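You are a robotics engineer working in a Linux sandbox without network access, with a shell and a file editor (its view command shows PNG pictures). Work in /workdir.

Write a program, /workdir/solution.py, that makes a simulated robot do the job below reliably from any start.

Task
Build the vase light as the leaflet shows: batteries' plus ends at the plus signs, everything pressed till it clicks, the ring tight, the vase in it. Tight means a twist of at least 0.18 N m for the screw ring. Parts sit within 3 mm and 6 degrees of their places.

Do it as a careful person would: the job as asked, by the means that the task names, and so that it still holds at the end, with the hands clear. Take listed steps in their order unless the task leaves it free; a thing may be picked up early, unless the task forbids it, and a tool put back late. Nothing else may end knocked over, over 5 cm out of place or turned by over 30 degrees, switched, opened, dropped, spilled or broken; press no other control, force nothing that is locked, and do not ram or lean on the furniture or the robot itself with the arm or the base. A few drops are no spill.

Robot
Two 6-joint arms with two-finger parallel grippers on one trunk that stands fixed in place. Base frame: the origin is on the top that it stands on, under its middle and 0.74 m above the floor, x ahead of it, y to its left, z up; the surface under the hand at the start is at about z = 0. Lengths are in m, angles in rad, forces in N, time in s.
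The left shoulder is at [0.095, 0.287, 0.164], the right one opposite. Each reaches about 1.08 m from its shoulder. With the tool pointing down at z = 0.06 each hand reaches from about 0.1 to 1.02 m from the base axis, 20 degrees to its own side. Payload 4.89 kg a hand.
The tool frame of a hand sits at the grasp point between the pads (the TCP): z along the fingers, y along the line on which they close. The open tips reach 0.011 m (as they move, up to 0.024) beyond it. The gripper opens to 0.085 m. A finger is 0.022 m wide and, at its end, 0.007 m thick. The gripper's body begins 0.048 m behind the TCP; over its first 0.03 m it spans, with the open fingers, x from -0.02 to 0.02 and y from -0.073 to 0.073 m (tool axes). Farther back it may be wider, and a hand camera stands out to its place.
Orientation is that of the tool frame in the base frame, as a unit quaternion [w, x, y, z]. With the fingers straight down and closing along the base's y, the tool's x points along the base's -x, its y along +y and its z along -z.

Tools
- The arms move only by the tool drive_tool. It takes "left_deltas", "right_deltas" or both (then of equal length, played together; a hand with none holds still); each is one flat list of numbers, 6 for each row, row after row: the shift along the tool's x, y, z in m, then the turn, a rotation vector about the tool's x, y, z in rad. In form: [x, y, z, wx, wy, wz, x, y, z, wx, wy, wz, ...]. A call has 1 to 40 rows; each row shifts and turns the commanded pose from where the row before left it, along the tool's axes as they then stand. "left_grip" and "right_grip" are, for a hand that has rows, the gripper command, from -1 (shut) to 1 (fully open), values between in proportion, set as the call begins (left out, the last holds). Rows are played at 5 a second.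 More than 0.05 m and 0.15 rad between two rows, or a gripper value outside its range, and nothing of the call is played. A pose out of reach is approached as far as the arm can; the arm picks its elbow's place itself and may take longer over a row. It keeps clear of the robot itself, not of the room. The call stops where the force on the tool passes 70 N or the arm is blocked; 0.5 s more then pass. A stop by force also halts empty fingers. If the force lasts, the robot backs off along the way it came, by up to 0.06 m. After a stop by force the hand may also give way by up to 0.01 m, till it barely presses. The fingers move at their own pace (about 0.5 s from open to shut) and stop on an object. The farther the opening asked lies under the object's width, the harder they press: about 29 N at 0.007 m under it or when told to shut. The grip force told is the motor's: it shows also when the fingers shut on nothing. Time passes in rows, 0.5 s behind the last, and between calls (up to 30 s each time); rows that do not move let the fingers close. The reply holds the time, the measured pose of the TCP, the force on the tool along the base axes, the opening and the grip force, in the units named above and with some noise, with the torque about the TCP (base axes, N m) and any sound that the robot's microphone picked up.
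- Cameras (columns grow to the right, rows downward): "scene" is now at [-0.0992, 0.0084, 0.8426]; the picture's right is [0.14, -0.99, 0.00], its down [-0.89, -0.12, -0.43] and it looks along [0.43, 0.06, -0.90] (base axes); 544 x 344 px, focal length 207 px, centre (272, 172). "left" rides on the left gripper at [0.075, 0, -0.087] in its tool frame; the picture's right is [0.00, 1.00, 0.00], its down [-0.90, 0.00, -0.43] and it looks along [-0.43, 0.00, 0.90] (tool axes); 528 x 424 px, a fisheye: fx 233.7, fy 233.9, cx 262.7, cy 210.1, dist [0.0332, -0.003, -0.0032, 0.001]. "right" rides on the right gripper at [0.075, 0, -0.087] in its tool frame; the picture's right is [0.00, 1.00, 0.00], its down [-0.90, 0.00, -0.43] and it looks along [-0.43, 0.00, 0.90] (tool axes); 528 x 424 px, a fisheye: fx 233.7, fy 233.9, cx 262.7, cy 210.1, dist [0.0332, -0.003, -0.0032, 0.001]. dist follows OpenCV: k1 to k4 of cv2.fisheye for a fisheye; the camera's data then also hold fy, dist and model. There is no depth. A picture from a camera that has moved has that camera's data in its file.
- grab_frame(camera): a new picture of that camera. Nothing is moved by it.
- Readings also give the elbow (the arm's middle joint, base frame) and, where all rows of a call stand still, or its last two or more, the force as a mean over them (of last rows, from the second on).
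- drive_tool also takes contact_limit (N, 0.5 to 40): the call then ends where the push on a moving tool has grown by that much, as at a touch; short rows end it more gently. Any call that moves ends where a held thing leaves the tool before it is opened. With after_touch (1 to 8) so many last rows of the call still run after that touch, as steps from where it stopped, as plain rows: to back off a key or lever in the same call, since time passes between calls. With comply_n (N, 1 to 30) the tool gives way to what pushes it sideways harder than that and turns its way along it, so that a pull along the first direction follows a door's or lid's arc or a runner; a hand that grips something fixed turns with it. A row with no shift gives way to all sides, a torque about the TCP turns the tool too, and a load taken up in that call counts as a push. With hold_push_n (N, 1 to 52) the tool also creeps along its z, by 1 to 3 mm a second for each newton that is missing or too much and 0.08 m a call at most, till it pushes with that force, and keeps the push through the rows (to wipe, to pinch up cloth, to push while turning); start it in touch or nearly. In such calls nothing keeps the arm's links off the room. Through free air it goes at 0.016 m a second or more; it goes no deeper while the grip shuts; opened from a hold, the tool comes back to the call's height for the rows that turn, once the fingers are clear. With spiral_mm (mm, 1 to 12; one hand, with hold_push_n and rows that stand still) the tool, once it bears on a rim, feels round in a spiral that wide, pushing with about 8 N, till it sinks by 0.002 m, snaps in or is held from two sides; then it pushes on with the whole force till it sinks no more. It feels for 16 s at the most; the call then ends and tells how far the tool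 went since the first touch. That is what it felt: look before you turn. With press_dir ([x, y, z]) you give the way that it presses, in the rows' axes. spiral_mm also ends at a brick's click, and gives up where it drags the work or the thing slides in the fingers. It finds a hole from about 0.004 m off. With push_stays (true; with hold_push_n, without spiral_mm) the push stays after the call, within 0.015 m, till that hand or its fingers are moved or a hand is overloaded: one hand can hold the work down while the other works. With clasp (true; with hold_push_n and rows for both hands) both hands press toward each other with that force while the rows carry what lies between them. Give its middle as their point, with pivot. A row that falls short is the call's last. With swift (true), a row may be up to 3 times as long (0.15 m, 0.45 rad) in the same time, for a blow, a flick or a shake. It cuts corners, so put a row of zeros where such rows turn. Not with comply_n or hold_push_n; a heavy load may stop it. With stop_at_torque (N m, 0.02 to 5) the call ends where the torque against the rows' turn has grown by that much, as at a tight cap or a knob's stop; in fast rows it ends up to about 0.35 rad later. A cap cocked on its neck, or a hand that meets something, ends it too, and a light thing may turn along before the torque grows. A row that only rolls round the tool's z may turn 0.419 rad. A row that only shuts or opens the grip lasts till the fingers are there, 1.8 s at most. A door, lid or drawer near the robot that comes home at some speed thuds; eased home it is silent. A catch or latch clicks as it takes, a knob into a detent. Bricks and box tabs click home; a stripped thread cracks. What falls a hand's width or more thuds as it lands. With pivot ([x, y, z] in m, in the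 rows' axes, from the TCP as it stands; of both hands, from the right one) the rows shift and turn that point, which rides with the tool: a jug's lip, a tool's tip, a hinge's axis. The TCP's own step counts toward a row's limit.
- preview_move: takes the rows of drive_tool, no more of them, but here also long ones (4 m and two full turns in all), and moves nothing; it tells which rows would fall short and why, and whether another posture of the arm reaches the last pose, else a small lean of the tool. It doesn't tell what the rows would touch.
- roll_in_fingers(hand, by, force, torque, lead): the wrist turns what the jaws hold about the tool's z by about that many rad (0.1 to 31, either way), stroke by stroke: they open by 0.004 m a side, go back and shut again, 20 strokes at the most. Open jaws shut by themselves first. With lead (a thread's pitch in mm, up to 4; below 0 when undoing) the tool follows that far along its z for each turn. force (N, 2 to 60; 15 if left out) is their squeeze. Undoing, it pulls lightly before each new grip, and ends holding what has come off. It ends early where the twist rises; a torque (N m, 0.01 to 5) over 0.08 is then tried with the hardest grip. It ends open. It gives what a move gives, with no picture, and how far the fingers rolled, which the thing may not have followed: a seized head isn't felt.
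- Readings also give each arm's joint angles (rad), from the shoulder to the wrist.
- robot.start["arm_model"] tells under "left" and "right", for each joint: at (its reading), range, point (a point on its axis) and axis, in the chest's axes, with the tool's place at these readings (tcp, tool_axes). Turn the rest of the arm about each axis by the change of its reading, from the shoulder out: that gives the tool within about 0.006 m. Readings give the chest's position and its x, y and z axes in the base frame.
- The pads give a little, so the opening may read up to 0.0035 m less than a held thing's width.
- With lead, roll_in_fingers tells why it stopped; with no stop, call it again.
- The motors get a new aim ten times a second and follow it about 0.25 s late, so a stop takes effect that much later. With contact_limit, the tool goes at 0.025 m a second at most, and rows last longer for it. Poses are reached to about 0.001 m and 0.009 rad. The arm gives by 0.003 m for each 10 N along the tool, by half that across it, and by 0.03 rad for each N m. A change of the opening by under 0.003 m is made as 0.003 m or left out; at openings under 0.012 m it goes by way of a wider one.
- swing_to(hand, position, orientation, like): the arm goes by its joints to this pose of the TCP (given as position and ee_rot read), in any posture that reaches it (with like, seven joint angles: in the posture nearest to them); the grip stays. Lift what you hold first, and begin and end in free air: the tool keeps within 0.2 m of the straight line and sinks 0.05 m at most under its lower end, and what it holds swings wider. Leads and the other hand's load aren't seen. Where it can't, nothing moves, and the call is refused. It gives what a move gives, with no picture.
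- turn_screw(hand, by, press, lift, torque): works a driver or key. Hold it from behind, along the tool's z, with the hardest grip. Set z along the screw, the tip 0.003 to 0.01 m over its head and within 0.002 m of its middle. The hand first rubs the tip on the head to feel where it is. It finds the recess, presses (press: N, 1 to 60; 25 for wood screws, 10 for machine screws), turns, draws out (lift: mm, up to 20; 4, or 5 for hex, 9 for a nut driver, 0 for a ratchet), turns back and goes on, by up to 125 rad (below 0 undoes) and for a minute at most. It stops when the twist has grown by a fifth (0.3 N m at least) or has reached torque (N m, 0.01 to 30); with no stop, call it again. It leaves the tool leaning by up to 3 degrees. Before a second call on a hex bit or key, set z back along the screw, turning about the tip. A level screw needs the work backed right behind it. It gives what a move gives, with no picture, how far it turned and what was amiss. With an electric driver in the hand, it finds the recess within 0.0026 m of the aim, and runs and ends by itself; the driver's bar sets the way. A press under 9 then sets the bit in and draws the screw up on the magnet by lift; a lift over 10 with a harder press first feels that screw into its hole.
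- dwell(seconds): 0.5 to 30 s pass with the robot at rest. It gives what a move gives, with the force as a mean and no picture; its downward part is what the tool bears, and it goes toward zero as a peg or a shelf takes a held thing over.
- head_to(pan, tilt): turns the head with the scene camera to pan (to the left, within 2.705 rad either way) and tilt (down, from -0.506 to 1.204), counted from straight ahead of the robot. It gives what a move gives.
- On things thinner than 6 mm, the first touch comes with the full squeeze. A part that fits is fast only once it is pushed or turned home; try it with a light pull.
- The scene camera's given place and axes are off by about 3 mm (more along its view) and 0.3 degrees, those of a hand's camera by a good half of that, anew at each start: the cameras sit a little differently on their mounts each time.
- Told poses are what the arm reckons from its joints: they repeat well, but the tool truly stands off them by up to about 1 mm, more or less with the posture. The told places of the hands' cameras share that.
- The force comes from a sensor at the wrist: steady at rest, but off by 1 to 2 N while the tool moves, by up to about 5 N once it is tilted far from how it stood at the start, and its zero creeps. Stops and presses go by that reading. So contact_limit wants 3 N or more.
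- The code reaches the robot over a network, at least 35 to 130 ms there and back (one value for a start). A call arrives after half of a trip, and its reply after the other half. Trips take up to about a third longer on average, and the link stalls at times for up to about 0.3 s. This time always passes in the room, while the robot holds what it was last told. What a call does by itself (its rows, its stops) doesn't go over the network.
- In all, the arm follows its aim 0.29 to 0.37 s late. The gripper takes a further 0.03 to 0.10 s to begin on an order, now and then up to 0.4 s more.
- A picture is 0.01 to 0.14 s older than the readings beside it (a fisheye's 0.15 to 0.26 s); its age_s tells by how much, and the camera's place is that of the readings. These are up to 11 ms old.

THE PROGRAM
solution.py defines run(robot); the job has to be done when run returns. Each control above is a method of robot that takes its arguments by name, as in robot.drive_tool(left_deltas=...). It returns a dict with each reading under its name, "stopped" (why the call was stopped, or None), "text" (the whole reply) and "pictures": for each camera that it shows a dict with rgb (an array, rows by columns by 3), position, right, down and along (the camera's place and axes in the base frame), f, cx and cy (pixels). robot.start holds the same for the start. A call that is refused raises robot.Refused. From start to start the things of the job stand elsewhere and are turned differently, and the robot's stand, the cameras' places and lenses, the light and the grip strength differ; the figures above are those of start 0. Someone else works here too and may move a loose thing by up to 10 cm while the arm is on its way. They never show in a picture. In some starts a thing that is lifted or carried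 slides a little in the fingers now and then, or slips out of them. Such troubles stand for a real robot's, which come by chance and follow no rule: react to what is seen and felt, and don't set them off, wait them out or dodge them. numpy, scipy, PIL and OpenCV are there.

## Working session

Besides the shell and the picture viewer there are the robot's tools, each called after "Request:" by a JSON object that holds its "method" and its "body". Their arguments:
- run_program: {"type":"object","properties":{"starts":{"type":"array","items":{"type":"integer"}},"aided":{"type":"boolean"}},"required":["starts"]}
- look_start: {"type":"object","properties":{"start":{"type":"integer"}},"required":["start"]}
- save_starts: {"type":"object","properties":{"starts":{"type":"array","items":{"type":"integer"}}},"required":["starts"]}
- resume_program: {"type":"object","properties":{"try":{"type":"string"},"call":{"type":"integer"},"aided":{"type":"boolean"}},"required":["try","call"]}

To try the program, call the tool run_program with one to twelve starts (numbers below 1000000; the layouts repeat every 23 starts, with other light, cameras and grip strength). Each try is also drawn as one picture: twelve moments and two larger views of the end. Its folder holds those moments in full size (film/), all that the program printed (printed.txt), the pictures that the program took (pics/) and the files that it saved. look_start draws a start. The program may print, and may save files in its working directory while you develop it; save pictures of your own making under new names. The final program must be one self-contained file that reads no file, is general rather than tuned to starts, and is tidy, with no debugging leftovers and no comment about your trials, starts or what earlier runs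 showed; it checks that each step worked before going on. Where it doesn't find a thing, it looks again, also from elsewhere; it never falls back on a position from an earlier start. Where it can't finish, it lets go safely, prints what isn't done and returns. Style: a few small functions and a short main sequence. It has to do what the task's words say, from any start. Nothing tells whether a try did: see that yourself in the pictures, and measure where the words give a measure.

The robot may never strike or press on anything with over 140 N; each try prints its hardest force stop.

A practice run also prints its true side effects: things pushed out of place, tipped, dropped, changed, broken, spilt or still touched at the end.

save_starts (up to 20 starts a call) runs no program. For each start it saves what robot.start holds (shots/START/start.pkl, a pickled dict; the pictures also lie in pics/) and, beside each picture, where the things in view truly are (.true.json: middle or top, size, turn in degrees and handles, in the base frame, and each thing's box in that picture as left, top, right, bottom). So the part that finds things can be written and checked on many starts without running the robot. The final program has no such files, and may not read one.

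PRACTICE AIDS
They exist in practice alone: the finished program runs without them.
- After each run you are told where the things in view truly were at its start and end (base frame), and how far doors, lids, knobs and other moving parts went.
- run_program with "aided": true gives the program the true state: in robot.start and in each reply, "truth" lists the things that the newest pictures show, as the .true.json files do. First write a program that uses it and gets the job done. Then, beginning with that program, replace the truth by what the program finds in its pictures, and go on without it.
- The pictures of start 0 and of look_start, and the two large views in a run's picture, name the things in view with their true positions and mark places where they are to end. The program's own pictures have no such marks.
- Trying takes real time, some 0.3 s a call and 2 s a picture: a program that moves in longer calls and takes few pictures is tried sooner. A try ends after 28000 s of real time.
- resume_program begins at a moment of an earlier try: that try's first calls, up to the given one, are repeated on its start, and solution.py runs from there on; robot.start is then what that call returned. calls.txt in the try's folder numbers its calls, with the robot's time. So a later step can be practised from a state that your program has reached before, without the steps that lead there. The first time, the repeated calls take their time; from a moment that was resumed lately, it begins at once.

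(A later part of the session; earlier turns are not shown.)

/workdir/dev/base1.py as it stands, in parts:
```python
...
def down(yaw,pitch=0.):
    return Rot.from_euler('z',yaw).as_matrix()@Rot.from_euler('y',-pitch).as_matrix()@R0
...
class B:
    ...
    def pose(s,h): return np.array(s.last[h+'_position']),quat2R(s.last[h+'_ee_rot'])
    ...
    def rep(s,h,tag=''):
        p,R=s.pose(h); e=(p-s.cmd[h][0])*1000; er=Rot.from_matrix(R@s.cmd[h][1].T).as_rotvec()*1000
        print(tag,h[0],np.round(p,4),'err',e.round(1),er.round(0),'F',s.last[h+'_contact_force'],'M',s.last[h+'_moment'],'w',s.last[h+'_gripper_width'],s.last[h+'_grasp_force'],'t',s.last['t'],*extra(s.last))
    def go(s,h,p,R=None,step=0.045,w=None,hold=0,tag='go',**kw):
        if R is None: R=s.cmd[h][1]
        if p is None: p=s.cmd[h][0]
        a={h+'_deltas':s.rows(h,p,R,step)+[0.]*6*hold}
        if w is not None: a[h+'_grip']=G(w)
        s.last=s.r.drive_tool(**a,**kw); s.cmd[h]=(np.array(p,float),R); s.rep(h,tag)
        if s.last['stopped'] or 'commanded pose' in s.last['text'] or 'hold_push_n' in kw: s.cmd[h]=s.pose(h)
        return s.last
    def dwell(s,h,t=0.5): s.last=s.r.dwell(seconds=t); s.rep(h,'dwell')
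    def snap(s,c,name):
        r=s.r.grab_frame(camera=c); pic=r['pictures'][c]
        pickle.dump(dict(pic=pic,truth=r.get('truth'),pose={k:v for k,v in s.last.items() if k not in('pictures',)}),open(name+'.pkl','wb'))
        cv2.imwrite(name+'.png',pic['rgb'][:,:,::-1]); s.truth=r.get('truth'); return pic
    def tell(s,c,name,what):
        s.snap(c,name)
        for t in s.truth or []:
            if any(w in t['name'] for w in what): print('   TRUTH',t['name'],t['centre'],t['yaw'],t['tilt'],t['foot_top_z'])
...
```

View /workdir/pics/a.png

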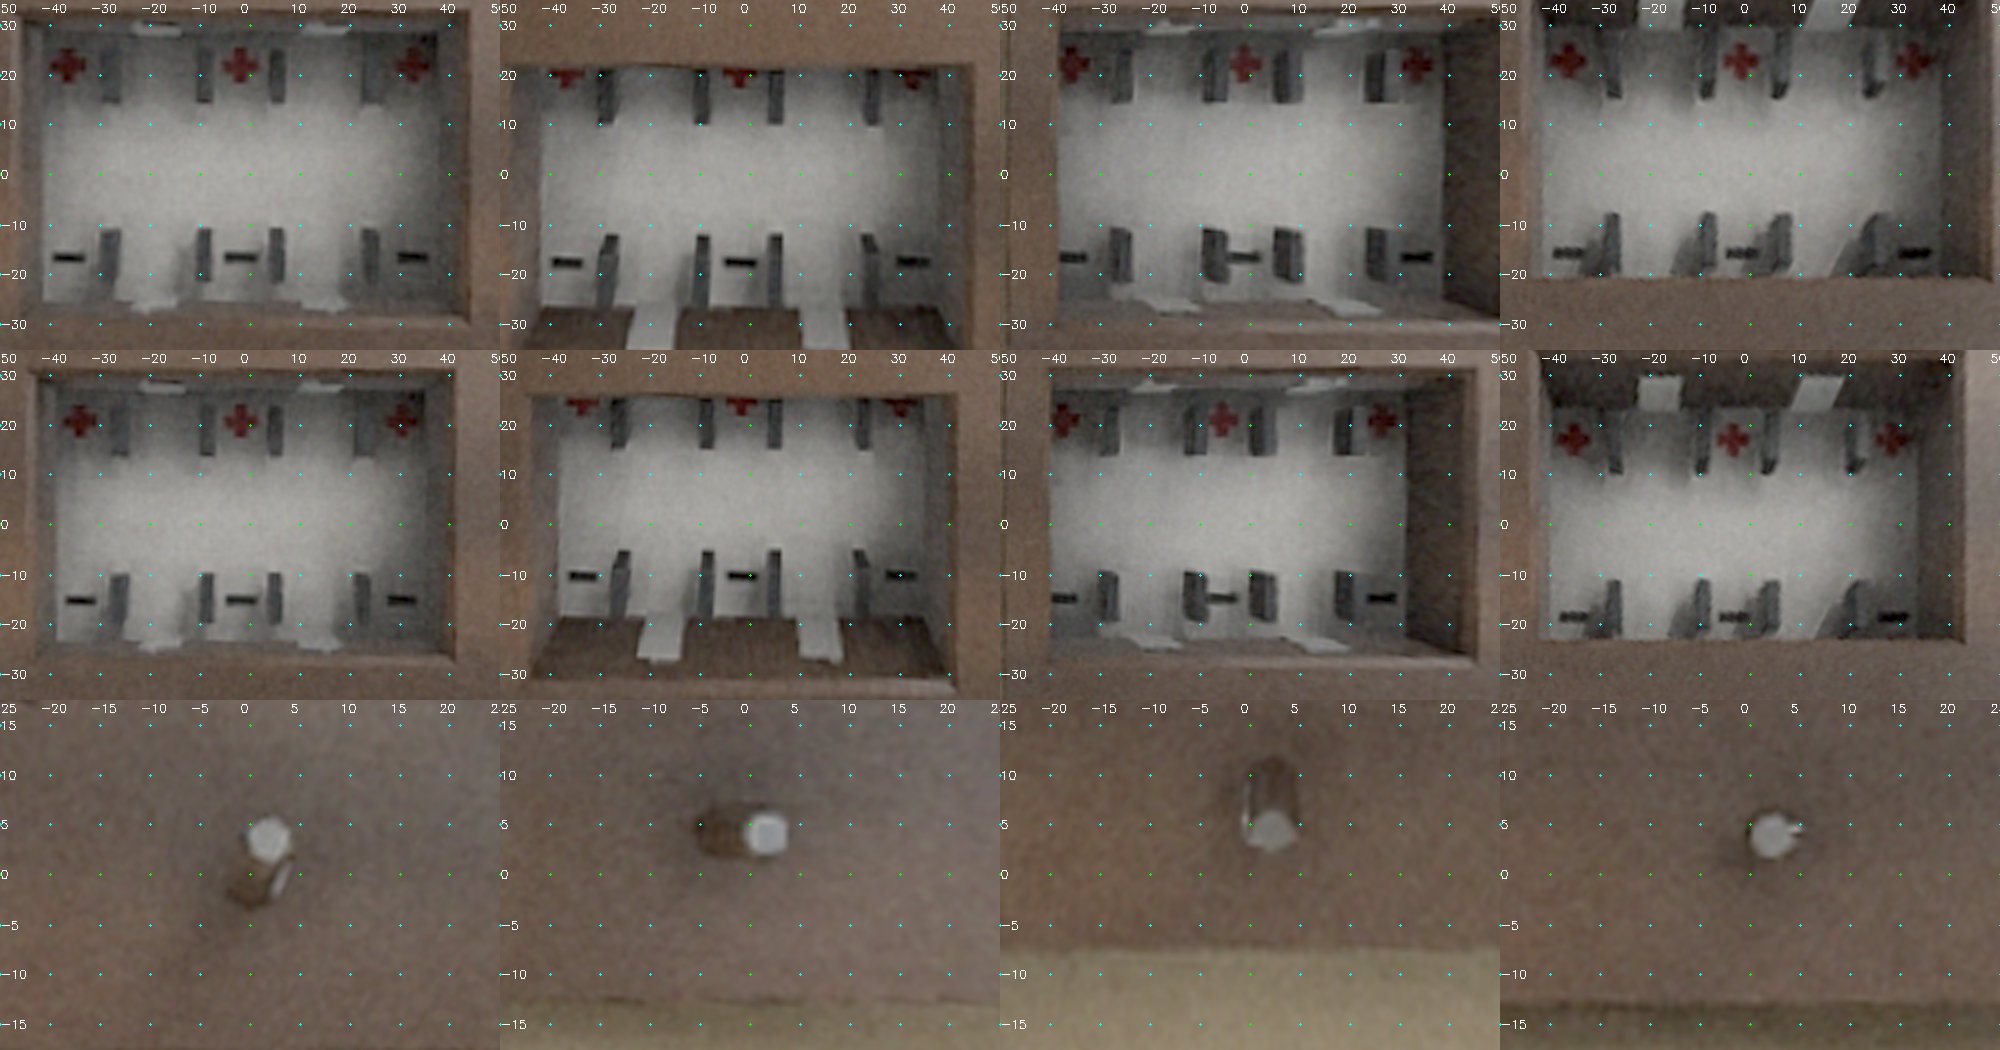

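```bash
cd /workdir; sed -i "s/if s.last\['stopped'\] or 'commanded pose' in s.last\['text'\] or 'hold_push_n' in kw/if s.last['stopped'] or 'commanded pose' in s.last['text'] or 'hold_push_n' in kw/" dev/base1.py; cat >> dev/base1.py <<'E'
    def fine(s,h,p,R=None):
        for i in range(3):
            e=np.array(p)-s.pose(h)[0]
            if np.linalg.norm(e[:2])<0.0004: break
            s.go(h,s.cmd[h][0]+e*[1,1,0],tag='fine')
    def pick(s,h,p,yaw,zg,w):
        s.go(h,[p[0],p[1],0.2],down(yaw),w=w)
        s.go(h,[p[0],p[1],zg+0.025]); s.fine(h,[p[0],p[1],0])
        s.go(h,s.cmd[h][0]-[0,0,0.025],step=0.01)
        s.go(h,None,w=0,hold=3,tag='grip')
        s.go(h,[p[0],p[1],0.2])
    def over(s,h,p,yaw,z):
        s.go(h,[p[0],p[1],0.2],down(yaw)); s.go(h,[p[0],p[1],z+0.01]); s.go(h,[p[0],p[1],z]); s.fine(h,[p[0],p[1],z])
    def probe(s,h,dz,n,fmax):
        for i in range(n):
            r=s.go(h,s.cmd[h][0]-[0,0,dz],hold=2,tag='probe')
            if r[h+'_contact_force'][2]>fmax: break
PY=np.radians(93)
def L(u,v): return np.array([0.1872+np.cos(PY)*u-np.sin(PY)*v,0.0512+np.sin(PY)*u+np.cos(PY)*v])
E
cat dev/base1.py > solution.py; cat >> solution.py <<'E'
def run(robot):
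    b=B(robot); h='left'
    b.go('right',[0.35,-0.3,0.33],down(0))
    for k,(p,u) in enumerate([([0.446,0.343],-.068),([0.436,0.301],-.036)]):
        b.pick(h,p,np.radians(-14),0.036,0.026)
        b.go(h,[0.3,0.2,0.2],down(-1.5))
        b.over(h,L(u,.012),np.radians(-177),0.065); b.snap(h,f'b{k}_over')
        b.go(h,b.cmd[h][0]-[0,0,0.03],step=0.002,contact_limit=4,tag='touch')
        b.probe(h,0.001,20,25); b.tell(h,f'b{k}_in',['battery','plinth'])
        b.go(h,b.pose(h)[0]+[0,0,0.000],w=0.019,hold=2,tag='open')
        b.go(h,b.cmd[h][0]+[0,0,0.04]); b.tell(h,f'b{k}_done',['battery','plinth'])
        b.go(h,b.cmd[h][0]+[0,0,0.1]); b.go(h,[0.3,0.2,0.2],down(-1.5))
    b.pick(h,[0.319,0.299],np.radians(30),0.032,0.035)
    b.over(h,L(-.052,.012),np.radians(93),0.066); b.snap(h,'c_over')
    b.go(h,b.cmd[h][0]-[0,0,0.015],step=0.002,contact_limit=4,tag='touch')
    b.probe(h,0.001,20,25); b.tell(h,'c_in',['cover','plinth'])
    b.go(h,b.pose(h)[0],w=0.03,hold=2,tag='open')
    b.go(h,b.cmd[h][0]+[0,0,0.04]); b.tell(h,'c_done',['cover','plinth'])
    b.go(h,b.cmd[h][0]+[0,0,0.1]); b.go(h,[0.3,0.7,0.3],down(1.0)); b.go('left',[0.0,0.8,0.3],down(1.8))
    h='right'
    b.pick(h,[0.416,-0.083],0,0.037,0.05)
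    b.over(h,L(.062,.012),0,0.085); b.snap(h,'p_over')
    b.go(h,b.cmd[h][0]-[0,0,0.03],step=0.002,contact_limit=4,tag='touch')
    b.probe(h,0.001,20,25); b.tell(h,'p_in',['puck','plinth'])
    b.go(h,b.pose(h)[0],w=0.045,hold=2,tag='open')
    b.go(h,b.cmd[h][0]+[0,0,0.04]); b.tell(h,'p_done',['puck','plinth'])
    b.go(h,b.cmd[h][0]+[0,0,0.1])
    b.pick(h,[0.28,-0.123],0,0.026,0.06)
    b.over(h,L(.062,.012),0,0.085); b.snap(h,'d_over')
    b.go(h,b.cmd[h][0]-[0,0,0.03],step=0.002,contact_limit=4,tag='touch')
    b.probe(h,0.001,20,25); b.tell(h,'d_in',['cap','plinth'])
    b.go(h,b.pose(h)[0],w=0.055,hold=2,tag='open')
    b.go(h,b.cmd[h][0]+[0,0,0.04]); b.tell(h,'d_done',['cap','plinth'])
    b.go(h,b.cmd[h][0]+[0,0,0.1])
    b.pick(h,[0.186,-0.12],0,0.028,0.08)
    b.over(h,L(.062,.012),0,0.09); b.snap(h,'r_over')
    b.go(h,b.cmd[h][0]-[0,0,0.04],step=0.002,contact_limit=4,tag='touch')
    b.tell(h,'r_on',['ring','plinth'])
    for i in range(3):
        b.last=robot.roll_in_fingers(hand=h,by=12,force=20,torque=0.25,lead=2); b.rep(h,'roll'); b.cmd[h]=b.pose(h); print([k for k in b.last if not k.startswith(('left_','right_'))])
        b.tell(h,f'r_{i}',['ring','plinth'])
E
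```

```text
(no output)
```

Request:
{"method": "run_program", "body": {"starts": [0], "aided": true}}

```text
start 0: the program ran to its end; ended at 342 s after 201 calls; force stops 0; side effects: none; picture: runs/008_start0/film.png
truly, at the start (base frame, m): walnut plinth middle [0.187, 0.051, 0.021], turned 93.0 degrees; diffuser cap middle [0.28, -0.123, 0.008], turned -128.0 degrees; orange bud vase middle [0.368, -0.207, 0.058], turned -107.0 degrees; battery middle [0.446, 0.343, 0.015], turned -104.0 degrees; battery middle [0.436, 0.301, 0.015], turned -104.0 degrees; battery cover middle [0.319, 0.299, 0.01], turned 30.0 degrees; lamp puck middle [0.416, -0.083, 0.012], turned 98.0 degrees; screw ring middle [0.186, -0.12, 0.016], turned -94.0 degrees; dimmer knob middle [0.123, 0.259, 0.009], turned -167.0 degrees; leaflet middle [0.608, -0.11, 0.133], turned -94.0 degrees; cell holder middle [0.441, 0.323, 0.006], turned -104.0 degrees
truly, at the end (base frame, m): walnut plinth middle [0.178, 0.049, 0.021], turned 85.0 degrees; diffuser cap middle [0.172, 0.112, 0.049], turned -137.0 degrees; orange bud vase middle [0.368, -0.207, 0.058], turned -107.0 degrees; battery cover middle [0.161, -0.002, 0.037], turned 85.0 degrees; lamp puck middle [0.171, 0.112, 0.041], turned 90.0 degrees; screw ring middle [0.171, 0.112, 0.052], turned -118.0 degrees; dimmer knob middle [0.123, 0.259, 0.009], turned -167.0 degrees; cell holder middle [0.441, 0.323, 0.006], turned -104.0 degrees
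3] [0. 4. 0.] F [-0.3, 0.0, -0.8] M [0.03, -0.04, 0.0] w 0.0562 28.4 t 255.8
go r [0.1723 0.1121 0.0999] err [ 0.3 -0.4 -0.1] [0. 4. 0.] F [0.1, -0.1, -0.2] M [0.04, 0.02, 0.02] w 0.0562 28.2 t 257.1
go r [0.1725 0.1123 0.0898] err [ 0.5 -0.2 -0.2] [0. 4. 0.] F [-0.1, 0.2, -0.7] M [-0.01, -0.01, 0.02] w 0.0562 28.8 t 258.0
fine r [0.1725 0.1123 0.0899] err [ 1.1 -0.4 -0.1] [0. 4. 0.] F [0.0, -0.1, -1.0] M [0.04, 0.01, 0.02] w 0.0562 28.2 t 259.0
fine r [0.1714 0.1135 0.0896] err [ 0.5  0.6 -0.4] [0. 4. 0.] F [-0.3, 0.3, -0.4] M [-0.02, -0.04, 0.01] w 0.0562 28.7 t 259.9
fine r [0.1721 0.1116 0.0898] err [ 0.6 -0.2 -0.2] [0. 4. 0.] F [-0.1, 0.5, -0.5] M [-0.06, -0.02, 0.01] w 0.0562 28.4 t 260.9
touch r [0.172  0.1121 0.069 ] err [ 0.5  0.3 19. ] [-4.  4.  0.] F [-0.7, 0.4, 1.5] M [-0.07, -0.05, 0.01] w 0.0558 28.1 t 264.0 stopped in row 12 (right hand): the force on the tool changed by as much as was asked; the commanded pose now lies on the row's line, as far along as the tool got
   TRUTH walnut plinth [0.187, 0.051, 0.021] 93.0 0 [0.0, 0.042]
   TRUTH screw ring [0.172, 0.112, 0.056] -97.0 0 [0.04, 0.072]
roll r [0.1718 0.1122 0.0646] err [-0.2  0.1 -4.4] [  1.  11. 569.] F [0.5, 0.0, 0.3] M [0.01, 0.08, 0.02] w 0.0694 0.0 t 315.9 fingers rolled: 12.008 strokes: 6
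['stopped', 'text', 't', 'chest position', 'chest axes', 'head pan, tilt', 'fingers rolled', 'strokes', 'truth', 'pictures']
   TRUTH walnut plinth [0.187, 0.051, 0.021] 93.0 0 [0.0, 0.042]
   TRUTH screw ring [0.172, 0.112, 0.052] -68.0 0 [0.036, 0.068]
roll r [0.1724 0.1118 0.0645] err [ 0.6 -0.4 -0.1] [  2.   1. 321.] F [-0.1, -0.1, 0.2] M [0.03, -0.02, 0.01] w 0.0686 0.0 t 329.8 fingers rolled: 0.559 strokes: 2 stopped: the twist at the wrist rose to the torque asked for
['stopped', 'text', 't', 'chest position', 'chest axes', 'head pan, tilt', 'fingers rolled', 'strokes', 'truth', 'pictures']
   TRUTH walnut plinth [0.182, 0.05, 0.021] 87.0 0 [0.0, 0.042]
   TRUTH screw ring [0.173, 0.112, 0.052] -116.0 0 [0.036, 0.068]
roll r [0.172  0.112  0.0644] err [-0.4  0.2 -0.1] [ -5.  -0. -43.] F [0.2, 0.4, 0.6] M [-0.04, 0.04, 0.01] w 0.0686 0.1 t 341.7 fingers rolled: 0.0 strokes: 2 stopped: the twist at the wrist rose to the torque asked for
['stopped', 'text', 't', 'chest position', 'chest axes', 'head pan, tilt', 'fingers rolled', 'strokes', 'truth', 'pictures']
   TRUTH walnut plinth [0.178, 0.049, 0.021] 85.0 0 [0.0, 0.042]
   TRUTH screw ring [0.171, 0.112, 0.052] -118.0 0 [0.036, 0.068]
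```

```bash
cd /workdir; R=$(ls -d runs/* | tail -1); echo $R; grep -vE '^go' $R/printed.txt | sed -E 's/ err \[[^]]*\] \[[^]]*\]//; s/stopped in row ([0-9]+).*as much as was asked;.*got/TOUCH/' | cut -c1-420
```

```text
runs/008_start0
fine l [0.4469 0.343  0.061 ] F [-0.4, -0.5, 0.5] M [0.07, -0.05, -0.02] w 0.0257 0.0 t 6.0
fine l [0.4457 0.3439 0.0611] F [-0.1, -0.5, 0.2] M [0.08, -0.03, -0.02] w 0.0257 0.0 t 6.9
fine l [0.4457 0.3429 0.0612] F [0.1, -0.4, 0.1] M [0.06, 0.01, 0.0] w 0.0257 0.1 t 7.9
grip l [0.4453 0.3425 0.0363] F [-0.1, -0.2, 0.2] M [0.04, -0.01, -0.01] w 0.014 29.3 t 10.9
touch l [ 0.1791 -0.0172  0.0441] F [0.9, -1.1, -1.8] M [0.05, 0.04, -0.01] w 0.014 29.0 t 23.9 TOUCH
probe l [ 0.1791 -0.0172  0.0441] F [0.2, -0.3, 0.0] M [0.05, 0.03, -0.03] w 0.014 29.3 t 25.3
probe l [ 0.179  -0.0172  0.0441] F [2.8, 0.8, 2.9] M [0.1, 0.01, -0.02] w 0.014 28.6 t 26.6
probe l [ 0.1791 -0.0172  0.0441] F [-0.4, 1.1, 5.6] M [0.09, -0.01, -0.01] w 0.014 29.3 t 27.9
probe l [ 0.179  -0.0172  0.044 ] F [2.1, 2.5, 7.7] M [0.08, 0.02, -0.02] w 0.014 28.7 t 29.3
probe l [ 0.179  -0.0177  0.042 ] F [-0.5, 1.5, 6.1] M [0.07, 0.0, 0.0] w 0.014 28.4 t 30.6
probe l [ 0.179  -0.0177  0.042 ] F [0.0, 1.7, 5.9] M [0.05, 0.06, 0.01] w 0.014 28.8 t 32.0
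probe l [ 0.1793 -0.0175  0.0403] F [-0.5, 1.3, 6.3] M [0.12, -0.01, -0.01] w 0.014 29.5 t 33.3 heard: snap
probe l [ 0.1792 -0.0175  0.0401] F [1.5, 2.3, 8.2] M [0.11, -0.13, 0.0] w 0.014 29.1 t 34.7
probe l [ 0.1793 -0.0175  0.0398] F [-1.0, 2.1, 11.2] M [0.16, -0.03, -0.02] w 0.014 29.1 t 36.0
probe l [ 0.1794 -0.0174  0.0398] F [-1.7, 3.3, 14.1] M [0.14, 0.01, 0.01] w 0.014 29.4 t 37.3
probe l [ 0.1794 -0.0174  0.0397] F [-1.8, 3.3, 14.0] M [0.12, 0.01, -0.01] w 0.014 28.7 t 38.7
probe l [ 0.1793 -0.0175  0.0395] F [0.8, 4.4, 16.5] M [0.14, -0.01, 0.0] w 0.014 28.6 t 40.0
probe l [ 0.1793 -0.0174  0.0388] F [-1.7, 4.5, 17.7] M [0.08, 0.06, 0.0] w 0.014 28.3 t 41.4
probe l [ 0.1792 -0.0175  0.038 ] F [0.5, 4.9, 17.9] M [0.1, -0.04, -0.02] w 0.014 28.6 t 42.7
probe l [ 0.1792 -0.0175  0.0376] F [0.4, 5.5, 19.6] M [0.07, -0.01, -0.02] w 0.014 29.1 t 44.1
probe l [ 0.1794 -0.0178  0.037 ] F [0.6, 5.6, 21.2] M [0.08, -0.01, -0.02] w 0.0137 28.8 t 45.4
probe l [ 0.1791 -0.0176  0.0362] F [0.6, 5.4, 21.5] M [0.15, 0.03, -0.02] w 0.0137 28.7 t 46.8
probe l [ 0.1791 -0.0176  0.0362] F [0.1, 6.4, 25.8] M [0.2, 0.05, -0.03] w 0.0137 29.0 t 48.1
   TRUTH walnut plinth [0.187, 0.051, 0.021] 93.0 0 [0.0, 0.042]
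   TRUTH battery [0.178, -0.018, 0.019] 93.0 12 [0.01, 0.027]
   TRUTH battery [0.436, 0.3, 0.015] -104.0 11 [0.007, 0.023]
   TRUTH battery cover [0.319, 0.299, 0.01] 30.0 0 [0.0, 0.019]
open l [ 0.1781 -0.0176  0.0369] F [-0.8, 0.2, -0.6] M [0.09, -0.07, -0.02] w 0.0183 0.1 t 49.5
   TRUTH walnut plinth [0.187, 0.051, 0.021] 93.0 0 [0.0, 0.042]
   TRUTH battery [0.178, -0.018, 0.019] 93.0 12 [0.01, 0.027]
   TRUTH battery [0.436, 0.3, 0.015] -104.0 11 [0.007, 0.023]
   TRUTH battery cover [0.319, 0.299, 0.01] 30.0 0 [0.0, 0.019]
fine l [0.4359 0.3008 0.0633] F [-0.6, -0.3, 0.0] M [0.05, -0.07, -0.01] w 0.0257 0.1 t 60.1
grip l [0.4364 0.3008 0.038 ] F [0.3, -0.8, 0.9] M [0.11, 0.0, -0.02] w 0.014 29.0 t 63.2
touch l [0.1765 0.0143 0.0466] F [-1.1, -0.9, -1.3] M [0.09, -0.11, -0.01] w 0.014 28.7 t 75.8 TOUCH
probe l [0.1765 0.0142 0.0466] F [-0.7, -0.3, 0.7] M [0.06, -0.08, -0.01] w 0.014 29.1 t 77.1
probe l [0.1765 0.0142 0.0466] F [-1.0, 0.1, 3.4] M [0.11, -0.05, -0.03] w 0.014 29.1 t 78.5
probe l [0.1765 0.0142 0.0465] F [-1.2, 1.0, 6.1] M [0.11, -0.03, -0.01] w 0.014 29.0 t 79.8
probe l [0.1767 0.0143 0.046 ] F [-1.9, 1.4, 7.5] M [0.11, -0.07, -0.03] w 0.014 28.6 t 81.2
probe l [0.1767 0.0143 0.0457] F [-1.9, 1.6, 8.2] M [0.13, -0.03, -0.02] w 0.014 28.5 t 82.5
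probe l [0.1766 0.0144 0.0437] F [-1.0, 1.5, 6.2] M [0.06, 0.01, 0.0] w 0.014 29.6 t 83.8
probe l [0.1768 0.0142 0.0427] F [-1.4, 1.3, 6.0] M [0.07, -0.05, -0.01] w 0.014 28.9 t 85.2 heard: snap
probe l [0.1767 0.0143 0.0419] F [-1.1, 1.4, 6.4] M [0.01, -0.02, 0.0] w 0.014 29.0 t 86.5
probe l [0.1767 0.0142 0.0419] F [-1.6, 1.9, 8.7] M [0.05, -0.02, -0.02] w 0.014 28.4 t 87.9
probe l [0.1767 0.0142 0.0418] F [-1.8, 2.6, 11.6] M [0.06, 0.01, 0.0] w 0.014 28.9 t 89.2
probe l [0.1767 0.0142 0.0418] F [-2.2, 3.1, 14.6] M [0.09, 0.03, -0.01] w 0.014 29.2 t 90.5
probe l [0.1767 0.0142 0.0417] F [-2.6, 4.3, 17.7] M [0.06, 0.04, 0.01] w 0.014 28.9 t 91.9
probe l [0.1767 0.0142 0.0417] F [-3.3, 4.6, 20.4] M [0.1, 0.02, 0.0] w 0.014 29.0 t 93.2
probe l [0.1767 0.0143 0.0408] F [-3.0, 5.0, 21.4] M [0.09, 0.02, -0.01] w 0.014 28.4 t 94.6
probe l [0.177  0.0143 0.0393] F [-3.0, 4.9, 21.9] M [0.12, 0.04, -0.01] w 0.014 28.8 t 95.9
probe l [0.1771 0.0143 0.0376] F [-2.4, 5.0, 19.1] M [0.06, 0.06, -0.03] w 0.014 28.8 t 97.2
probe l [0.1771 0.0143 0.0375] F [-3.0, 5.0, 20.4] M [0.11, 0.08, -0.01] w 0.014 28.4 t 98.6
probe l [0.1774 0.0144 0.0367] F [-2.7, 4.9, 21.4] M [0.15, 0.11, -0.02] w 0.014 28.9 t 99.9
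probe l [0.1772 0.0142 0.0361] F [-3.0, 5.5, 21.8] M [0.07, 0.1, -0.02] w 0.0137 29.2 t 101.3
probe l [0.1772 0.0142 0.0361] F [-3.7, 6.2, 26.4] M [0.17, 0.16, -0.02] w 0.0137 29.1 t 102.6
   TRUTH walnut plinth [0.187, 0.051, 0.021] 93.0 0 [0.0, 0.042]
   TRUTH battery [0.179, -0.018, 0.019] 93.0 11 [0.011, 0.027]
   TRUTH battery [0.177, 0.014, 0.019] 93.0 12 [0.01, 0.027]
   TRUTH battery cover [0.319, 0.299, 0.01] 30.0 0 [0.0, 0.019]
open l [0.1772 0.0142 0.0371] F [0.2, -0.7, 0.4] M [0.1, 0.03, -0.03] w 0.0187 0.0 t 104.7
   TRUTH walnut plinth [0.187, 0.051, 0.021] 93.0 0 [0.0, 0.042]
   TRUTH battery [0.179, -0.018, 0.019] 93.0 11 [0.011, 0.027]
   TRUTH battery [0.177, 0.014, 0.019] 93.0 12 [0.01, 0.027]
   TRUTH battery cover [0.319, 0.299, 0.01] 30.0 0 [0.0, 0.019]
fine l [0.3193 0.2996 0.0584] F [0.2, -0.6, 0.6] M [0.07, 0.04, -0.02] w 0.0347 0.0 t 116.5
fine l [0.3193 0.2987 0.0584] F [0.0, -0.4, 0.6] M [0.06, 0.01, -0.03] w 0.0347 0.0 t 117.4
fine l [0.3184 0.2986 0.0584] F [0.3, -0.5, 0.8] M [0.07, 0.05, -0.02] w 0.0347 0.1 t 118.3
grip l [0.3181 0.2985 0.0333] F [-0.2, -0.6, 0.2] M [0.08, -0.02, -0.01] w 0.014 28.7 t 121.4
fine l [ 0.1777 -0.0013  0.0664] F [0.1, -0.1, 0.3] M [0.02, 0.02, -0.03] w 0.014 28.6 t 128.5
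touch l [ 0.1779 -0.0021  0.0616] F [0.0, -0.3, 0.9] M [-0.07, -0.02, -0.01] w 0.014 29.2 t 130.2 TOUCH
probe l [ 0.1779 -0.0019  0.0616] F [0.2, -2.3, 2.7] M [-0.1, 0.04, -0.02] w 0.014 29.0 t 131.5
probe l [ 0.1779 -0.0019  0.0615] F [-0.2, -2.6, 5.3] M [-0.04, 0.01, -0.02] w 0.014 29.2 t 132.9
probe l [ 0.178  -0.0019  0.0615] F [-0.6, -1.7, 7.7] M [-0.07, 0.02, -0.02] w 0.014 28.7 t 134.3
probe l [ 0.178  -0.002   0.0614] F [-0.8, -1.0, 10.7] M [-0.05, 0.04, -0.02] w 0.014 28.8 t 135.6
probe l [ 0.1779 -0.002   0.0614] F [0.9, -0.1, 13.3] M [-0.01, 0.01, -0.02] w 0.014 28.7 t 136.9
probe l [ 0.178  -0.0021  0.0613] F [-1.4, 0.3, 16.2] M [0.0, 0.04, -0.02] w 0.014 27.8 t 138.3
probe l [ 0.1779 -0.0021  0.0605] F [-2.3, 0.0, 16.5] M [-0.01, -0.03, -0.01] w 0.014 29.0 t 139.6 heard: snap
probe l [ 0.1779 -0.0021  0.0605] F [-2.6, 0.8, 19.3] M [0.03, 0.01, -0.02] w 0.014 28.5 t 141.0
probe l [ 0.1779 -0.0021  0.0604] F [-3.0, 1.6, 22.1] M [0.02, 0.02, -0.02] w 0.014 29.3 t 142.3
probe l [ 0.1779 -0.0021  0.0604] F [-3.5, 2.4, 25.2] M [0.05, 0.04, -0.01] w 0.014 29.1 t 143.7
   TRUTH walnut plinth [0.187, 0.052, 0.021] 93.0 0 [0.0, 0.042]
   TRUTH battery cover [0.178, -0.001, 0.037] 93.0 0 [0.027, 0.046]
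open l [ 0.1776 -0.0006  0.0602] F [-0.1, -0.1, 0.2] M [0.02, -0.02, -0.03] w 0.03 0.1 t 145.1
   TRUTH walnut plinth [0.187, 0.052, 0.021] 93.0 0 [0.0, 0.042]
   TRUTH battery cover [0.178, -0.001, 0.037] 93.0 0 [0.027, 0.046]
grip r [ 0.4161 -0.0828  0.0371] F [-0.7, 0.4, 0.7] M [-0.04, -0.1, 0.02] w 0.0316 28.9 t 160.3
fine r [0.1715 0.1122 0.0849] F [-0.1, 0.4, -0.2] M [-0.05, -0.02, 0.01] w 0.0316 28.5 t 167.2
fine r [0.1724 0.1124 0.0849] F [-0.8, 0.1, 0.0] M [-0.01, -0.11, 0.01] w 0.0316 28.2 t 168.2
fine r [0.1716 0.1125 0.0849] F [-0.2, 0.1, 0.0] M [0.0, -0.03, 0.01] w 0.0316 28.5 t 169.1
touch r [0.1716 0.1128 0.0761] F [0.1, 0.8, 0.9] M [0.03, -0.03, 0.01] w 0.0316 28.7 t 171.2 TOUCH
probe r [0.1716 0.1128 0.076 ] F [-0.2, -0.3, 3.6] M [0.06, -0.02, 0.01] w 0.0316 28.6 t 172.6
probe r [0.1718 0.113  0.0754] F [-0.4, -0.6, 4.6] M [0.01, -0.03, 0.01] w 0.0316 28.4 t 173.9
probe r [0.1718 0.113  0.075 ] F [-0.6, -1.0, 5.3] M [0.03, -0.02, 0.01] w 0.0316 28.9 t 175.2
probe r [0.1718 0.1129 0.0733] F [0.0, -1.2, 5.7] M [0.04, 0.07, 0.01] w 0.0316 28.2 t 176.6
probe r [0.1718 0.1129 0.073 ] F [-0.4, -1.2, 6.5] M [0.0, 0.02, 0.01] w 0.0316 28.1 t 177.9
probe r [0.1717 0.1128 0.0725] F [-0.5, -2.0, 8.6] M [0.01, 0.06, 0.0] w 0.0316 29.0 t 179.3
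probe r [0.1717 0.1128 0.0723] F [-0.5, -1.9, 9.6] M [-0.05, 0.08, 0.0] w 0.0316 28.5 t 180.6
probe r [0.1717 0.1129 0.072 ] F [-1.2, -2.4, 11.6] M [-0.07, 0.0, 0.02] w 0.0316 28.3 t 181.9
probe r [0.1716 0.1131 0.0715] F [-1.1, -3.1, 13.9] M [-0.06, 0.08, 0.0] w 0.0316 29.1 t 183.3
probe r [0.1717 0.1131 0.0713] F [-1.6, -3.7, 14.6] M [-0.01, 0.02, -0.01] w 0.0316 28.5 t 184.6
probe r [0.1718 0.1129 0.0708] F [-1.6, -3.7, 16.2] M [-0.1, 0.06, 0.01] w 0.0316 29.3 t 186.0
probe r [0.1717 0.1127 0.0672] F [-1.3, 0.7, 9.6] M [0.02, 0.03, 0.0] w 0.0316 28.3 t 187.3 heard: snap
probe r [0.1717 0.1128 0.0671] F [-1.0, -2.3, 11.7] M [0.0, 0.02, 0.02] w 0.0316 28.4 t 188.6
probe r [0.1717 0.1128 0.0671] F [-1.3, -3.2, 14.2] M [-0.03, 0.04, 0.02] w 0.0316 28.7 t 190.0
probe r [0.1717 0.1128 0.067 ] F [-1.4, -3.7, 16.9] M [-0.08, 0.07, 0.02] w 0.0316 28.5 t 191.3
probe r [0.1717 0.1127 0.067 ] F [-2.2, -1.6, 18.8] M [-0.04, 0.07, 0.01] w 0.0316 29.1 t 192.7
probe r [0.1717 0.1128 0.067 ] F [-2.1, -5.0, 21.6] M [-0.11, 0.06, 0.02] w 0.0316 29.0 t 194.0
probe r [0.1717 0.1128 0.0669] F [-2.7, -2.7, 23.5] M [-0.1, 0.09, 0.01] w 0.0316 28.9 t 195.4
probe r [0.1718 0.1131 0.0656] F [-2.2, -5.2, 23.9] M [-0.19, 0.05, -0.01] w 0.0316 29.4 t 196.7
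probe r [0.1722 0.1128 0.0651] F [-3.5, -3.0, 24.1] M [-0.15, 0.0, 0.01] w 0.0316 28.8 t 198.1
   TRUTH walnut plinth [0.187, 0.052, 0.021] 93.0 0 [0.0, 0.042]
   TRUTH lamp puck [0.172, 0.113, 0.041] 98.0 0 [0.03, 0.053]
open r [0.1722 0.112  0.0645] F [0.1, -0.1, 0.1] M [0.04, 0.02, 0.0] w 0.0456 0.1 t 199.5
   TRUTH walnut plinth [0.187, 0.052, 0.021] 93.0 0 [0.0, 0.042]
   TRUTH lamp puck [0.172, 0.113, 0.041] 98.0 0 [0.03, 0.053]
fine r [ 0.2801 -0.1227  0.0511] F [-0.1, -0.2, 0.5] M [0.04, -0.01, 0.01] w 0.0605 0.0 t 206.2
grip r [ 0.2801 -0.1229  0.0261] F [-0.3, 0.0, 0.8] M [0.02, -0.05, 0.01] w 0.0406 28.8 t 209.4
fine r [0.172  0.1126 0.0847] F [-0.6, 0.2, 0.6] M [-0.02, -0.08, 0.02] w 0.0406 28.4 t 216.1
touch r [0.172  0.1122 0.068 ] F [0.0, 0.1, 1.0] M [0.04, -0.01, 0.01] w 0.0406 28.2 t 219.0 TOUCH
probe r [0.172  0.1122 0.068 ] F [0.0, -1.0, 3.4] M [0.08, 0.05, 0.01] w 0.0406 29.1 t 220.3
probe r [0.172  0.1122 0.068 ] F [-0.4, -1.2, 6.1] M [0.0, 0.03, 0.02] w 0.0406 28.6 t 221.7
probe r [0.172  0.1122 0.068 ] F [-0.5, -2.0, 8.7] M [-0.02, 0.07, 0.03] w 0.0406 28.9 t 223.0
probe r [0.172  0.1122 0.068 ] F [-1.1, -2.5, 10.9] M [-0.06, 0.05, 0.02] w 0.0406 28.7 t 224.3
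probe r [0.1721 0.1123 0.068 ] F [-1.4, -3.4, 13.3] M [-0.04, 0.04, 0.03] w 0.0406 29.2 t 225.7
probe r [0.1721 0.1123 0.068 ] F [-1.6, -4.0, 15.9] M [-0.08, 0.07, 0.02] w 0.0406 28.9 t 227.0
probe r [0.1721 0.1123 0.0678] F [-1.7, -4.6, 18.0] M [-0.09, 0.09, 0.03] w 0.0406 29.1 t 228.4
probe r [0.1721 0.1124 0.0668] F [-1.3, -5.0, 19.2] M [-0.01, 0.11, 0.06] w 0.0406 29.2 t 229.7
probe r [0.1723 0.1127 0.0661] F [-1.8, -5.0, 19.3] M [-0.05, 0.04, 0.05] w 0.0406 28.9 t 231.1
probe r [0.1724 0.1129 0.0655] F [-2.1, -5.4, 19.9] M [-0.04, 0.02, 0.04] w 0.0406 28.5 t 232.4
probe r [0.1725 0.1131 0.065 ] F [-2.2, -5.4, 19.7] M [-0.06, 0.03, 0.04] w 0.0406 28.6 t 233.8
probe r [0.1724 0.1132 0.0645] F [-0.3, -3.2, 21.1] M [-0.05, 0.04, 0.06] w 0.0406 28.8 t 235.1
probe r [0.1724 0.1132 0.0644] F [-0.6, -3.4, 22.1] M [-0.08, 0.04, 0.04] w 0.0406 28.4 t 236.4
probe r [0.1724 0.1132 0.0643] F [-0.8, -3.7, 24.8] M [-0.15, 0.05, 0.05] w 0.0406 28.9 t 237.8
probe r [0.1724 0.1133 0.0643] F [-1.5, -4.1, 27.3] M [-0.19, 0.0, 0.06] w 0.0406 28.7 t 239.1
   TRUTH walnut plinth [0.187, 0.052, 0.021] 93.0 0 [0.0, 0.042]
   TRUTH diffuser cap [0.172, 0.113, 0.05] -129.0 0 [0.042, 0.057]
open r [0.1725 0.1133 0.0642] F [0.1, 0.5, 0.0] M [-0.05, 0.03, -0.01] w 0.0558 0.0 t 240.5
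   TRUTH walnut plinth [0.187, 0.052, 0.021] 93.0 0 [0.0, 0.042]
   TRUTH diffuser cap [0.172, 0.113, 0.05] -129.0 0 [0.042, 0.057]
fine r [ 0.1858 -0.1195  0.0536] F [0.0, -0.4, 0.3] M [0.07, 0.0, 0.01] w 0.0807 0.1 t 247.3
fine r [ 0.1869 -0.1193  0.0534] F [0.2, 0.0, -0.2] M [0.02, 0.04, 0.01] w 0.0807 0.0 t 248.2
fine r [ 0.1859 -0.1205  0.0533] F [-0.4, 0.3, 0.5] M [-0.02, -0.05, 0.01] w 0.0807 0.1 t 249.2
grip r [ 0.185  -0.1205  0.0289] F [0.2, -0.4, 0.2] M [0.05, -0.01, 0.01] w 0.0562 28.9 t 252.3
fine r [0.1725 0.1123 0.0899] F [0.0, -0.1, -1.0] M [0.04, 0.01, 0.02] w 0.0562 28.2 t 259.0
fine r [0.1714 0.1135 0.0896] F [-0.3, 0.3, -0.4] M [-0.02, -0.04, 0.01] w 0.0562 28.7 t 259.9
fine r [0.1721 0.1116 0.0898] F [-0.1, 0.5, -0.5] M [-0.06, -0.02, 0.01] w 0.0562 28.4 t 260.9
touch r [0.172  0.1121 0.069 ] F [-0.7, 0.4, 1.5] M [-0.07, -0.05, 0.01] w 0.0558 28.1 t 264.0 TOUCH
   TRUTH walnut plinth [0.187, 0.051, 0.021] 93.0 0 [0.0, 0.042]
   TRUTH screw ring [0.172, 0.112, 0.056] -97.0 0 [0.04, 0.072]
roll r [0.1718 0.1122 0.0646] F [0.5, 0.0, 0.3] M [0.01, 0.08, 0.02] w 0.0694 0.0 t 315.9 fingers rolled: 12.008 strokes: 6
['stopped', 'text', 't', 'chest position', 'chest axes', 'head pan, tilt', 'fingers rolled', 'strokes', 'truth', 'pictures']
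   TRUTH walnut plinth [0.187, 0.051, 0.021] 93.0 0 [0.0, 0.042]
   TRUTH screw ring [0.172, 0.112, 0.052] -68.0 0 [0.036, 0.068]
roll r [0.1724 0.1118 0.0645] F [-0.1, -0.1, 0.2] M [0.03, -0.02, 0.01] w 0.0686 0.0 t 329.8 fingers rolled: 0.559 strokes: 2 stopped: the twist at the wrist rose to the torque asked for
['stopped', 'text', 't', 'chest position', 'chest axes', 'head pan, tilt', 'fingers rolled', 'strokes', 'truth', 'pictures']
   TRUTH walnut plinth [0.182, 0.05, 0.021] 87.0 0 [0.0, 0.042]
   TRUTH screw ring [0.173, 0.112, 0.052] -116.0 0 [0.036, 0.068]
roll r [0.172  0.112  0.0644] F [0.2, 0.4, 0.6] M [-0.04, 0.04, 0.01] w 0.0686 0.1 t 341.7 fingers rolled: 0.0 strokes: 2 stopped: the twist at the wrist rose to the torque asked for
['stopped', 'text', 't', 'chest position', 'chest axes', 'head pan, tilt', 'fingers rolled', 'strokes', 'truth', 'pictures']
   TRUTH walnut plinth [0.178, 0.049, 0.021] 85.0 0 [0.0, 0.042]
   TRUTH screw ring [0.171, 0.112, 0.052] -118.0 0 [0.036, 0.068]
```

```bash
cd /workdir; tail -9 runs/008_start0/calls.txt; cat dev/base1.py > solution.py; cat >> solution.py <<'E'
def turn(b,h,ang,per=0.14,**kw):
    n=int(np.ceil(abs(ang)/per)); rows=[0,0,0,0,0,ang/n]*n+[0.]*6*kw.pop('hold',0)
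    b.last=b.r.drive_tool(**{h+'_deltas':rows},**kw); b.cmd[h]=(b.cmd[h][0],b.cmd[h][1]@Rot.from_euler('z',ang).as_matrix()); b.rep(h,f'turn {ang}')
    print('      q7',b.last[h+'_joint angles'][6])
    if b.last['stopped'] or 'hold_push_n' in kw: b.cmd[h]=b.pose(h)
def run(robot):
    b=B(robot); h='right'
    print(robot.start['text'])
    turn(b,h,-3.3,0.4); b.tell(h,'a',['ring','plinth'])
    for k in range(3):
        turn(b,h,5.0,0.3,hold_push_n=8,stop_at_torque=0.1); b.tell(h,f'a{k}',['ring','plinth'])
        if b.last['stopped']: break
        b.go(h,None,w=0.066,hold=2,tag='open'); turn(b,h,-5.0,0.4); b.go(h,None,w=0,hold=3,tag='shut')
    b.dwell(h)
    for k in range(12):
        turn(b,h,0.05,hold_push_n=15,hold=3)
        if abs(b.last[h+'_moment'][2])>0.45: break
    b.tell(h,'tight',['ring','plinth'])
    b.go(h,None,w=0.075,hold=2,tag='open'); b.go(h,b.cmd[h][0]+[0,0,0.05]); b.tell(h,'tight2',['ring','plinth','cap'])
    b.go(h,b.cmd[h][0]+[0,0,0.1])
    y=b.last[h+'_joint angles'][0]-b.last[h+'_joint angles'][6]
    turn(b,h,y-0.8,0.4)
    b.go(h,[0.25,0.0,0.25],down(0.8))
    b.pick(h,[0.123,0.259],1.5,0.030,0.04)
    b.over(h,L(.012,-.036),0.05,0.078); b.snap(h,'k_over')
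    b.go(h,b.cmd[h][0]-[0,0,0.03],step=0.002,contact_limit=4,tag='touch')
    b.probe(h,0.001,20,22); b.tell(h,'k_in',['knob','plinth'])
    b.go(h,b.pose(h)[0],w=0.032,hold=2,tag='open')
    b.go(h,b.cmd[h][0]+[0,0,0.04]); b.tell(h,'k_done',['knob','plinth'])
    b.go(h,b.cmd[h][0]+[0,0,0.1])
    b.pick(h,[0.368,-0.207],0,0.11,0.06)
    b.go(h,[0.368,-0.207,0.22]); b.over(h,L(.062,.012),0,0.19); b.snap(h,'v_over')
    b.go(h,b.cmd[h][0]-[0,0,0.04],step=0.002,contact_limit=4,tag='touch')
    b.probe(h,0.001,6,8); b.tell(h,'v_in',['vase','plinth'])
    b.go(h,b.pose(h)[0],w=0.06,hold=2,tag='open')
    b.go(h,b.cmd[h][0]+[0,0,0.06]); b.tell(h,'v_done',['vase','plinth'])
E
```

```text
193 260.9 s grab_frame
194 264.0 s drive_tool
195 264.0 s grab_frame
196 315.9 s roll_in_fingers
197 316.0 s grab_frame
198 329.8 s roll_in_fingers
199 329.8 s grab_frame
200 341.7 s roll_in_fingers
201 341.8 s grab_frame
```

Request:
{"method": "resume_program", "body": {"try": "runs/008_start0", "call": 194, "aided": true}}

```text
start 0: the program ran to its end; ended at 358 s after 74 calls; force stops 0; side effects: none; picture: runs/009_start0/film.png
truly, at the start (base frame, m): walnut plinth middle [0.187, 0.051, 0.021], turned 93.0 degrees; diffuser cap middle [0.28, -0.123, 0.008], turned -128.0 degrees; orange bud vase middle [0.368, -0.207, 0.058], turned -107.0 degrees; battery middle [0.446, 0.343, 0.015], turned -104.0 degrees; battery middle [0.436, 0.301, 0.015], turned -104.0 degrees; battery cover middle [0.319, 0.299, 0.01], turned 30.0 degrees; lamp puck middle [0.416, -0.083, 0.012], turned 98.0 degrees; screw ring middle [0.186, -0.12, 0.016], turned -94.0 degrees; dimmer knob middle [0.123, 0.259, 0.009], turned -167.0 degrees; leaflet middle [0.608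, -0.11, 0.133], turned -94.0 degrees; cell holder middle [0.441, 0.323, 0.006], turned -104.0 degrees
truly, at the end (base frame, m): walnut plinth middle [0.201, 0.167, 0.021], turned -122.0 degrees; diffuser cap middle [0.178, 0.108, 0.05], turned 16.0 degrees; orange bud vase middle [0.383, -0.032, 0.058], turned -99.0 degrees; battery middle [0.247, 0.218, 0.019], turned -122.0 degrees; battery middle [0.23, 0.191, 0.019], turned -122.0 degrees; battery cover middle [0.238, 0.205, 0.037], turned -122.0 degrees; lamp puck middle [0.179, 0.108, 0.042], turned -117.0 degrees; screw ring middle [0.179, 0.108, 0.056], turned -36.0 degrees; dimmer knob middle [0.225, 0.056, 0.009], turned 111.0 degrees; cell holder middle [0.441, 0.323, 0.006], turned -104.0 degrees
.03, 0.08, 0.01] w 0.0605 0.1 t 337.1
fine r [ 0.3684 -0.2073  0.1362] err [-1.2  0.2  1.2] [-2. -4.  6.] F [0.5, -0.2, 0.4] M [0.04, 0.1, 0.0] w 0.0605 0.1 t 338.0
fine r [ 0.3684 -0.2073  0.1362] err [-0.8 -0.1  1.2] [-2. -4.  6.] F [0.6, 0.0, 0.4] M [0.02, 0.1, 0.01] w 0.0605 0.2 t 339.0
go r [ 0.3683 -0.207   0.1119] err [-0.9  0.2  1.9] [-2. -4.  6.] F [0.4, 0.2, 1.0] M [-0.01, 0.07, 0.01] w 0.0605 0.1 t 340.3
grip r [ 0.3683 -0.207   0.1123] err [-0.9  0.2  2.3] [ 0. -4.  0.] F [-0.2, -0.1, 2.3] M [0.04, 0.01, 0.01] w 0.0343 28.7 t 342.1
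go r [ 0.3668 -0.2063  0.2018] err [-1.2  0.7  1.8] [-2. -4.  0.] F [-0.1, -0.1, -0.8] M [0.02, 0.0, -0.01] w 0.0343 28.8 t 343.4
go r [ 0.3667 -0.2064  0.2209] err [-1.3  0.6  0.9] [-2. -4.  0.] F [0.0, 0.6, -1.0] M [-0.07, 0.02, -0.01] w 0.0343 28.8 t 344.4
go r [0.1696 0.1131 0.2002] err [-2.4  0.6  0.2] [-2. -6.  0.] F [-0.7, -0.6, -0.6] M [0.12, -0.1, 0.01] w 0.0343 28.8 t 346.9
go r [0.1698 0.1131 0.2001] err [-2.2  0.6  0.1] [-2. -6.  0.] F [-0.6, 0.0, -0.5] M [0.02, -0.09, 0.01] w 0.0343 28.4 t 347.8
go r [0.1701 0.113  0.19  ] err [-1.9  0.5  0. ] [-2. -6.  0.] F [0.1, 0.0, -0.3] M [0.02, 0.02, 0.02] w 0.0343 28.7 t 348.8
fine r [0.1721 0.1124 0.1897] err [-1.7  0.4 -0.3] [-2. -6.  0.] F [-0.7, 0.3, -0.3] M [-0.03, -0.09, 0.01] w 0.0343 28.4 t 349.7
touch r [0.1723 0.1122 0.1835] err [-1.5  0.2 33.5] [-2. -6.  0.] F [-0.5, -0.2, 1.1] M [0.07, -0.05, 0.01] w 0.0343 28.7 t 351.5 stopped in row 6 (right hand): the force on the tool changed by as much as was asked; the commanded pose now lies on the row's line, as far along as the tool got
probe r [0.1723 0.1122 0.1834] err [0.  0.  0.9] [2. 2. 0.] F [-0.5, -0.3, 3.6] M [0.01, -0.04, 0.01] w 0.0343 28.9 t 352.8
probe r [0.1724 0.1122 0.1834] err [0.1 0.  1.9] [2. 2. 0.] F [-0.6, -0.3, 5.6] M [-0.07, -0.01, 0.01] w 0.0343 28.3 t 354.2
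probe r [0.1725 0.1123 0.1834] err [0.2 0.1 2.9] [2. 2. 0.] F [-0.5, -1.3, 8.2] M [-0.03, 0.02, 0.01] w 0.0343 28.8 t 355.5
   TRUTH walnut plinth [0.201, 0.167, 0.021] -122.0 0 [0.0, 0.042]
   TRUTH orange bud vase [0.172, 0.112, 0.129] -107.0 0 [0.071, 0.187]
open r [0.1724 0.1122 0.1834] err [-0.1 -0.1  0. ] [2. 2. 0.] F [-0.1, -0.4, 0.6] M [0.07, 0.0, 0.0] w 0.0605 0.0 t 356.9
go r [0.1723 0.1122 0.2432] err [-0.2 -0.1 -0.2] [4. 0. 0.] F [-0.1, -0.2, 1.0] M [0.04, 0.0, 0.0] w 0.0605 0.1 t 358.1
   TRUTH walnut plinth [0.201, 0.167, 0.021] -122.0 0 [0.0, 0.042]
   TRUTH orange bud vase [0.383, -0.032, 0.058] -99.0 1 [0.0, 0.116]
```

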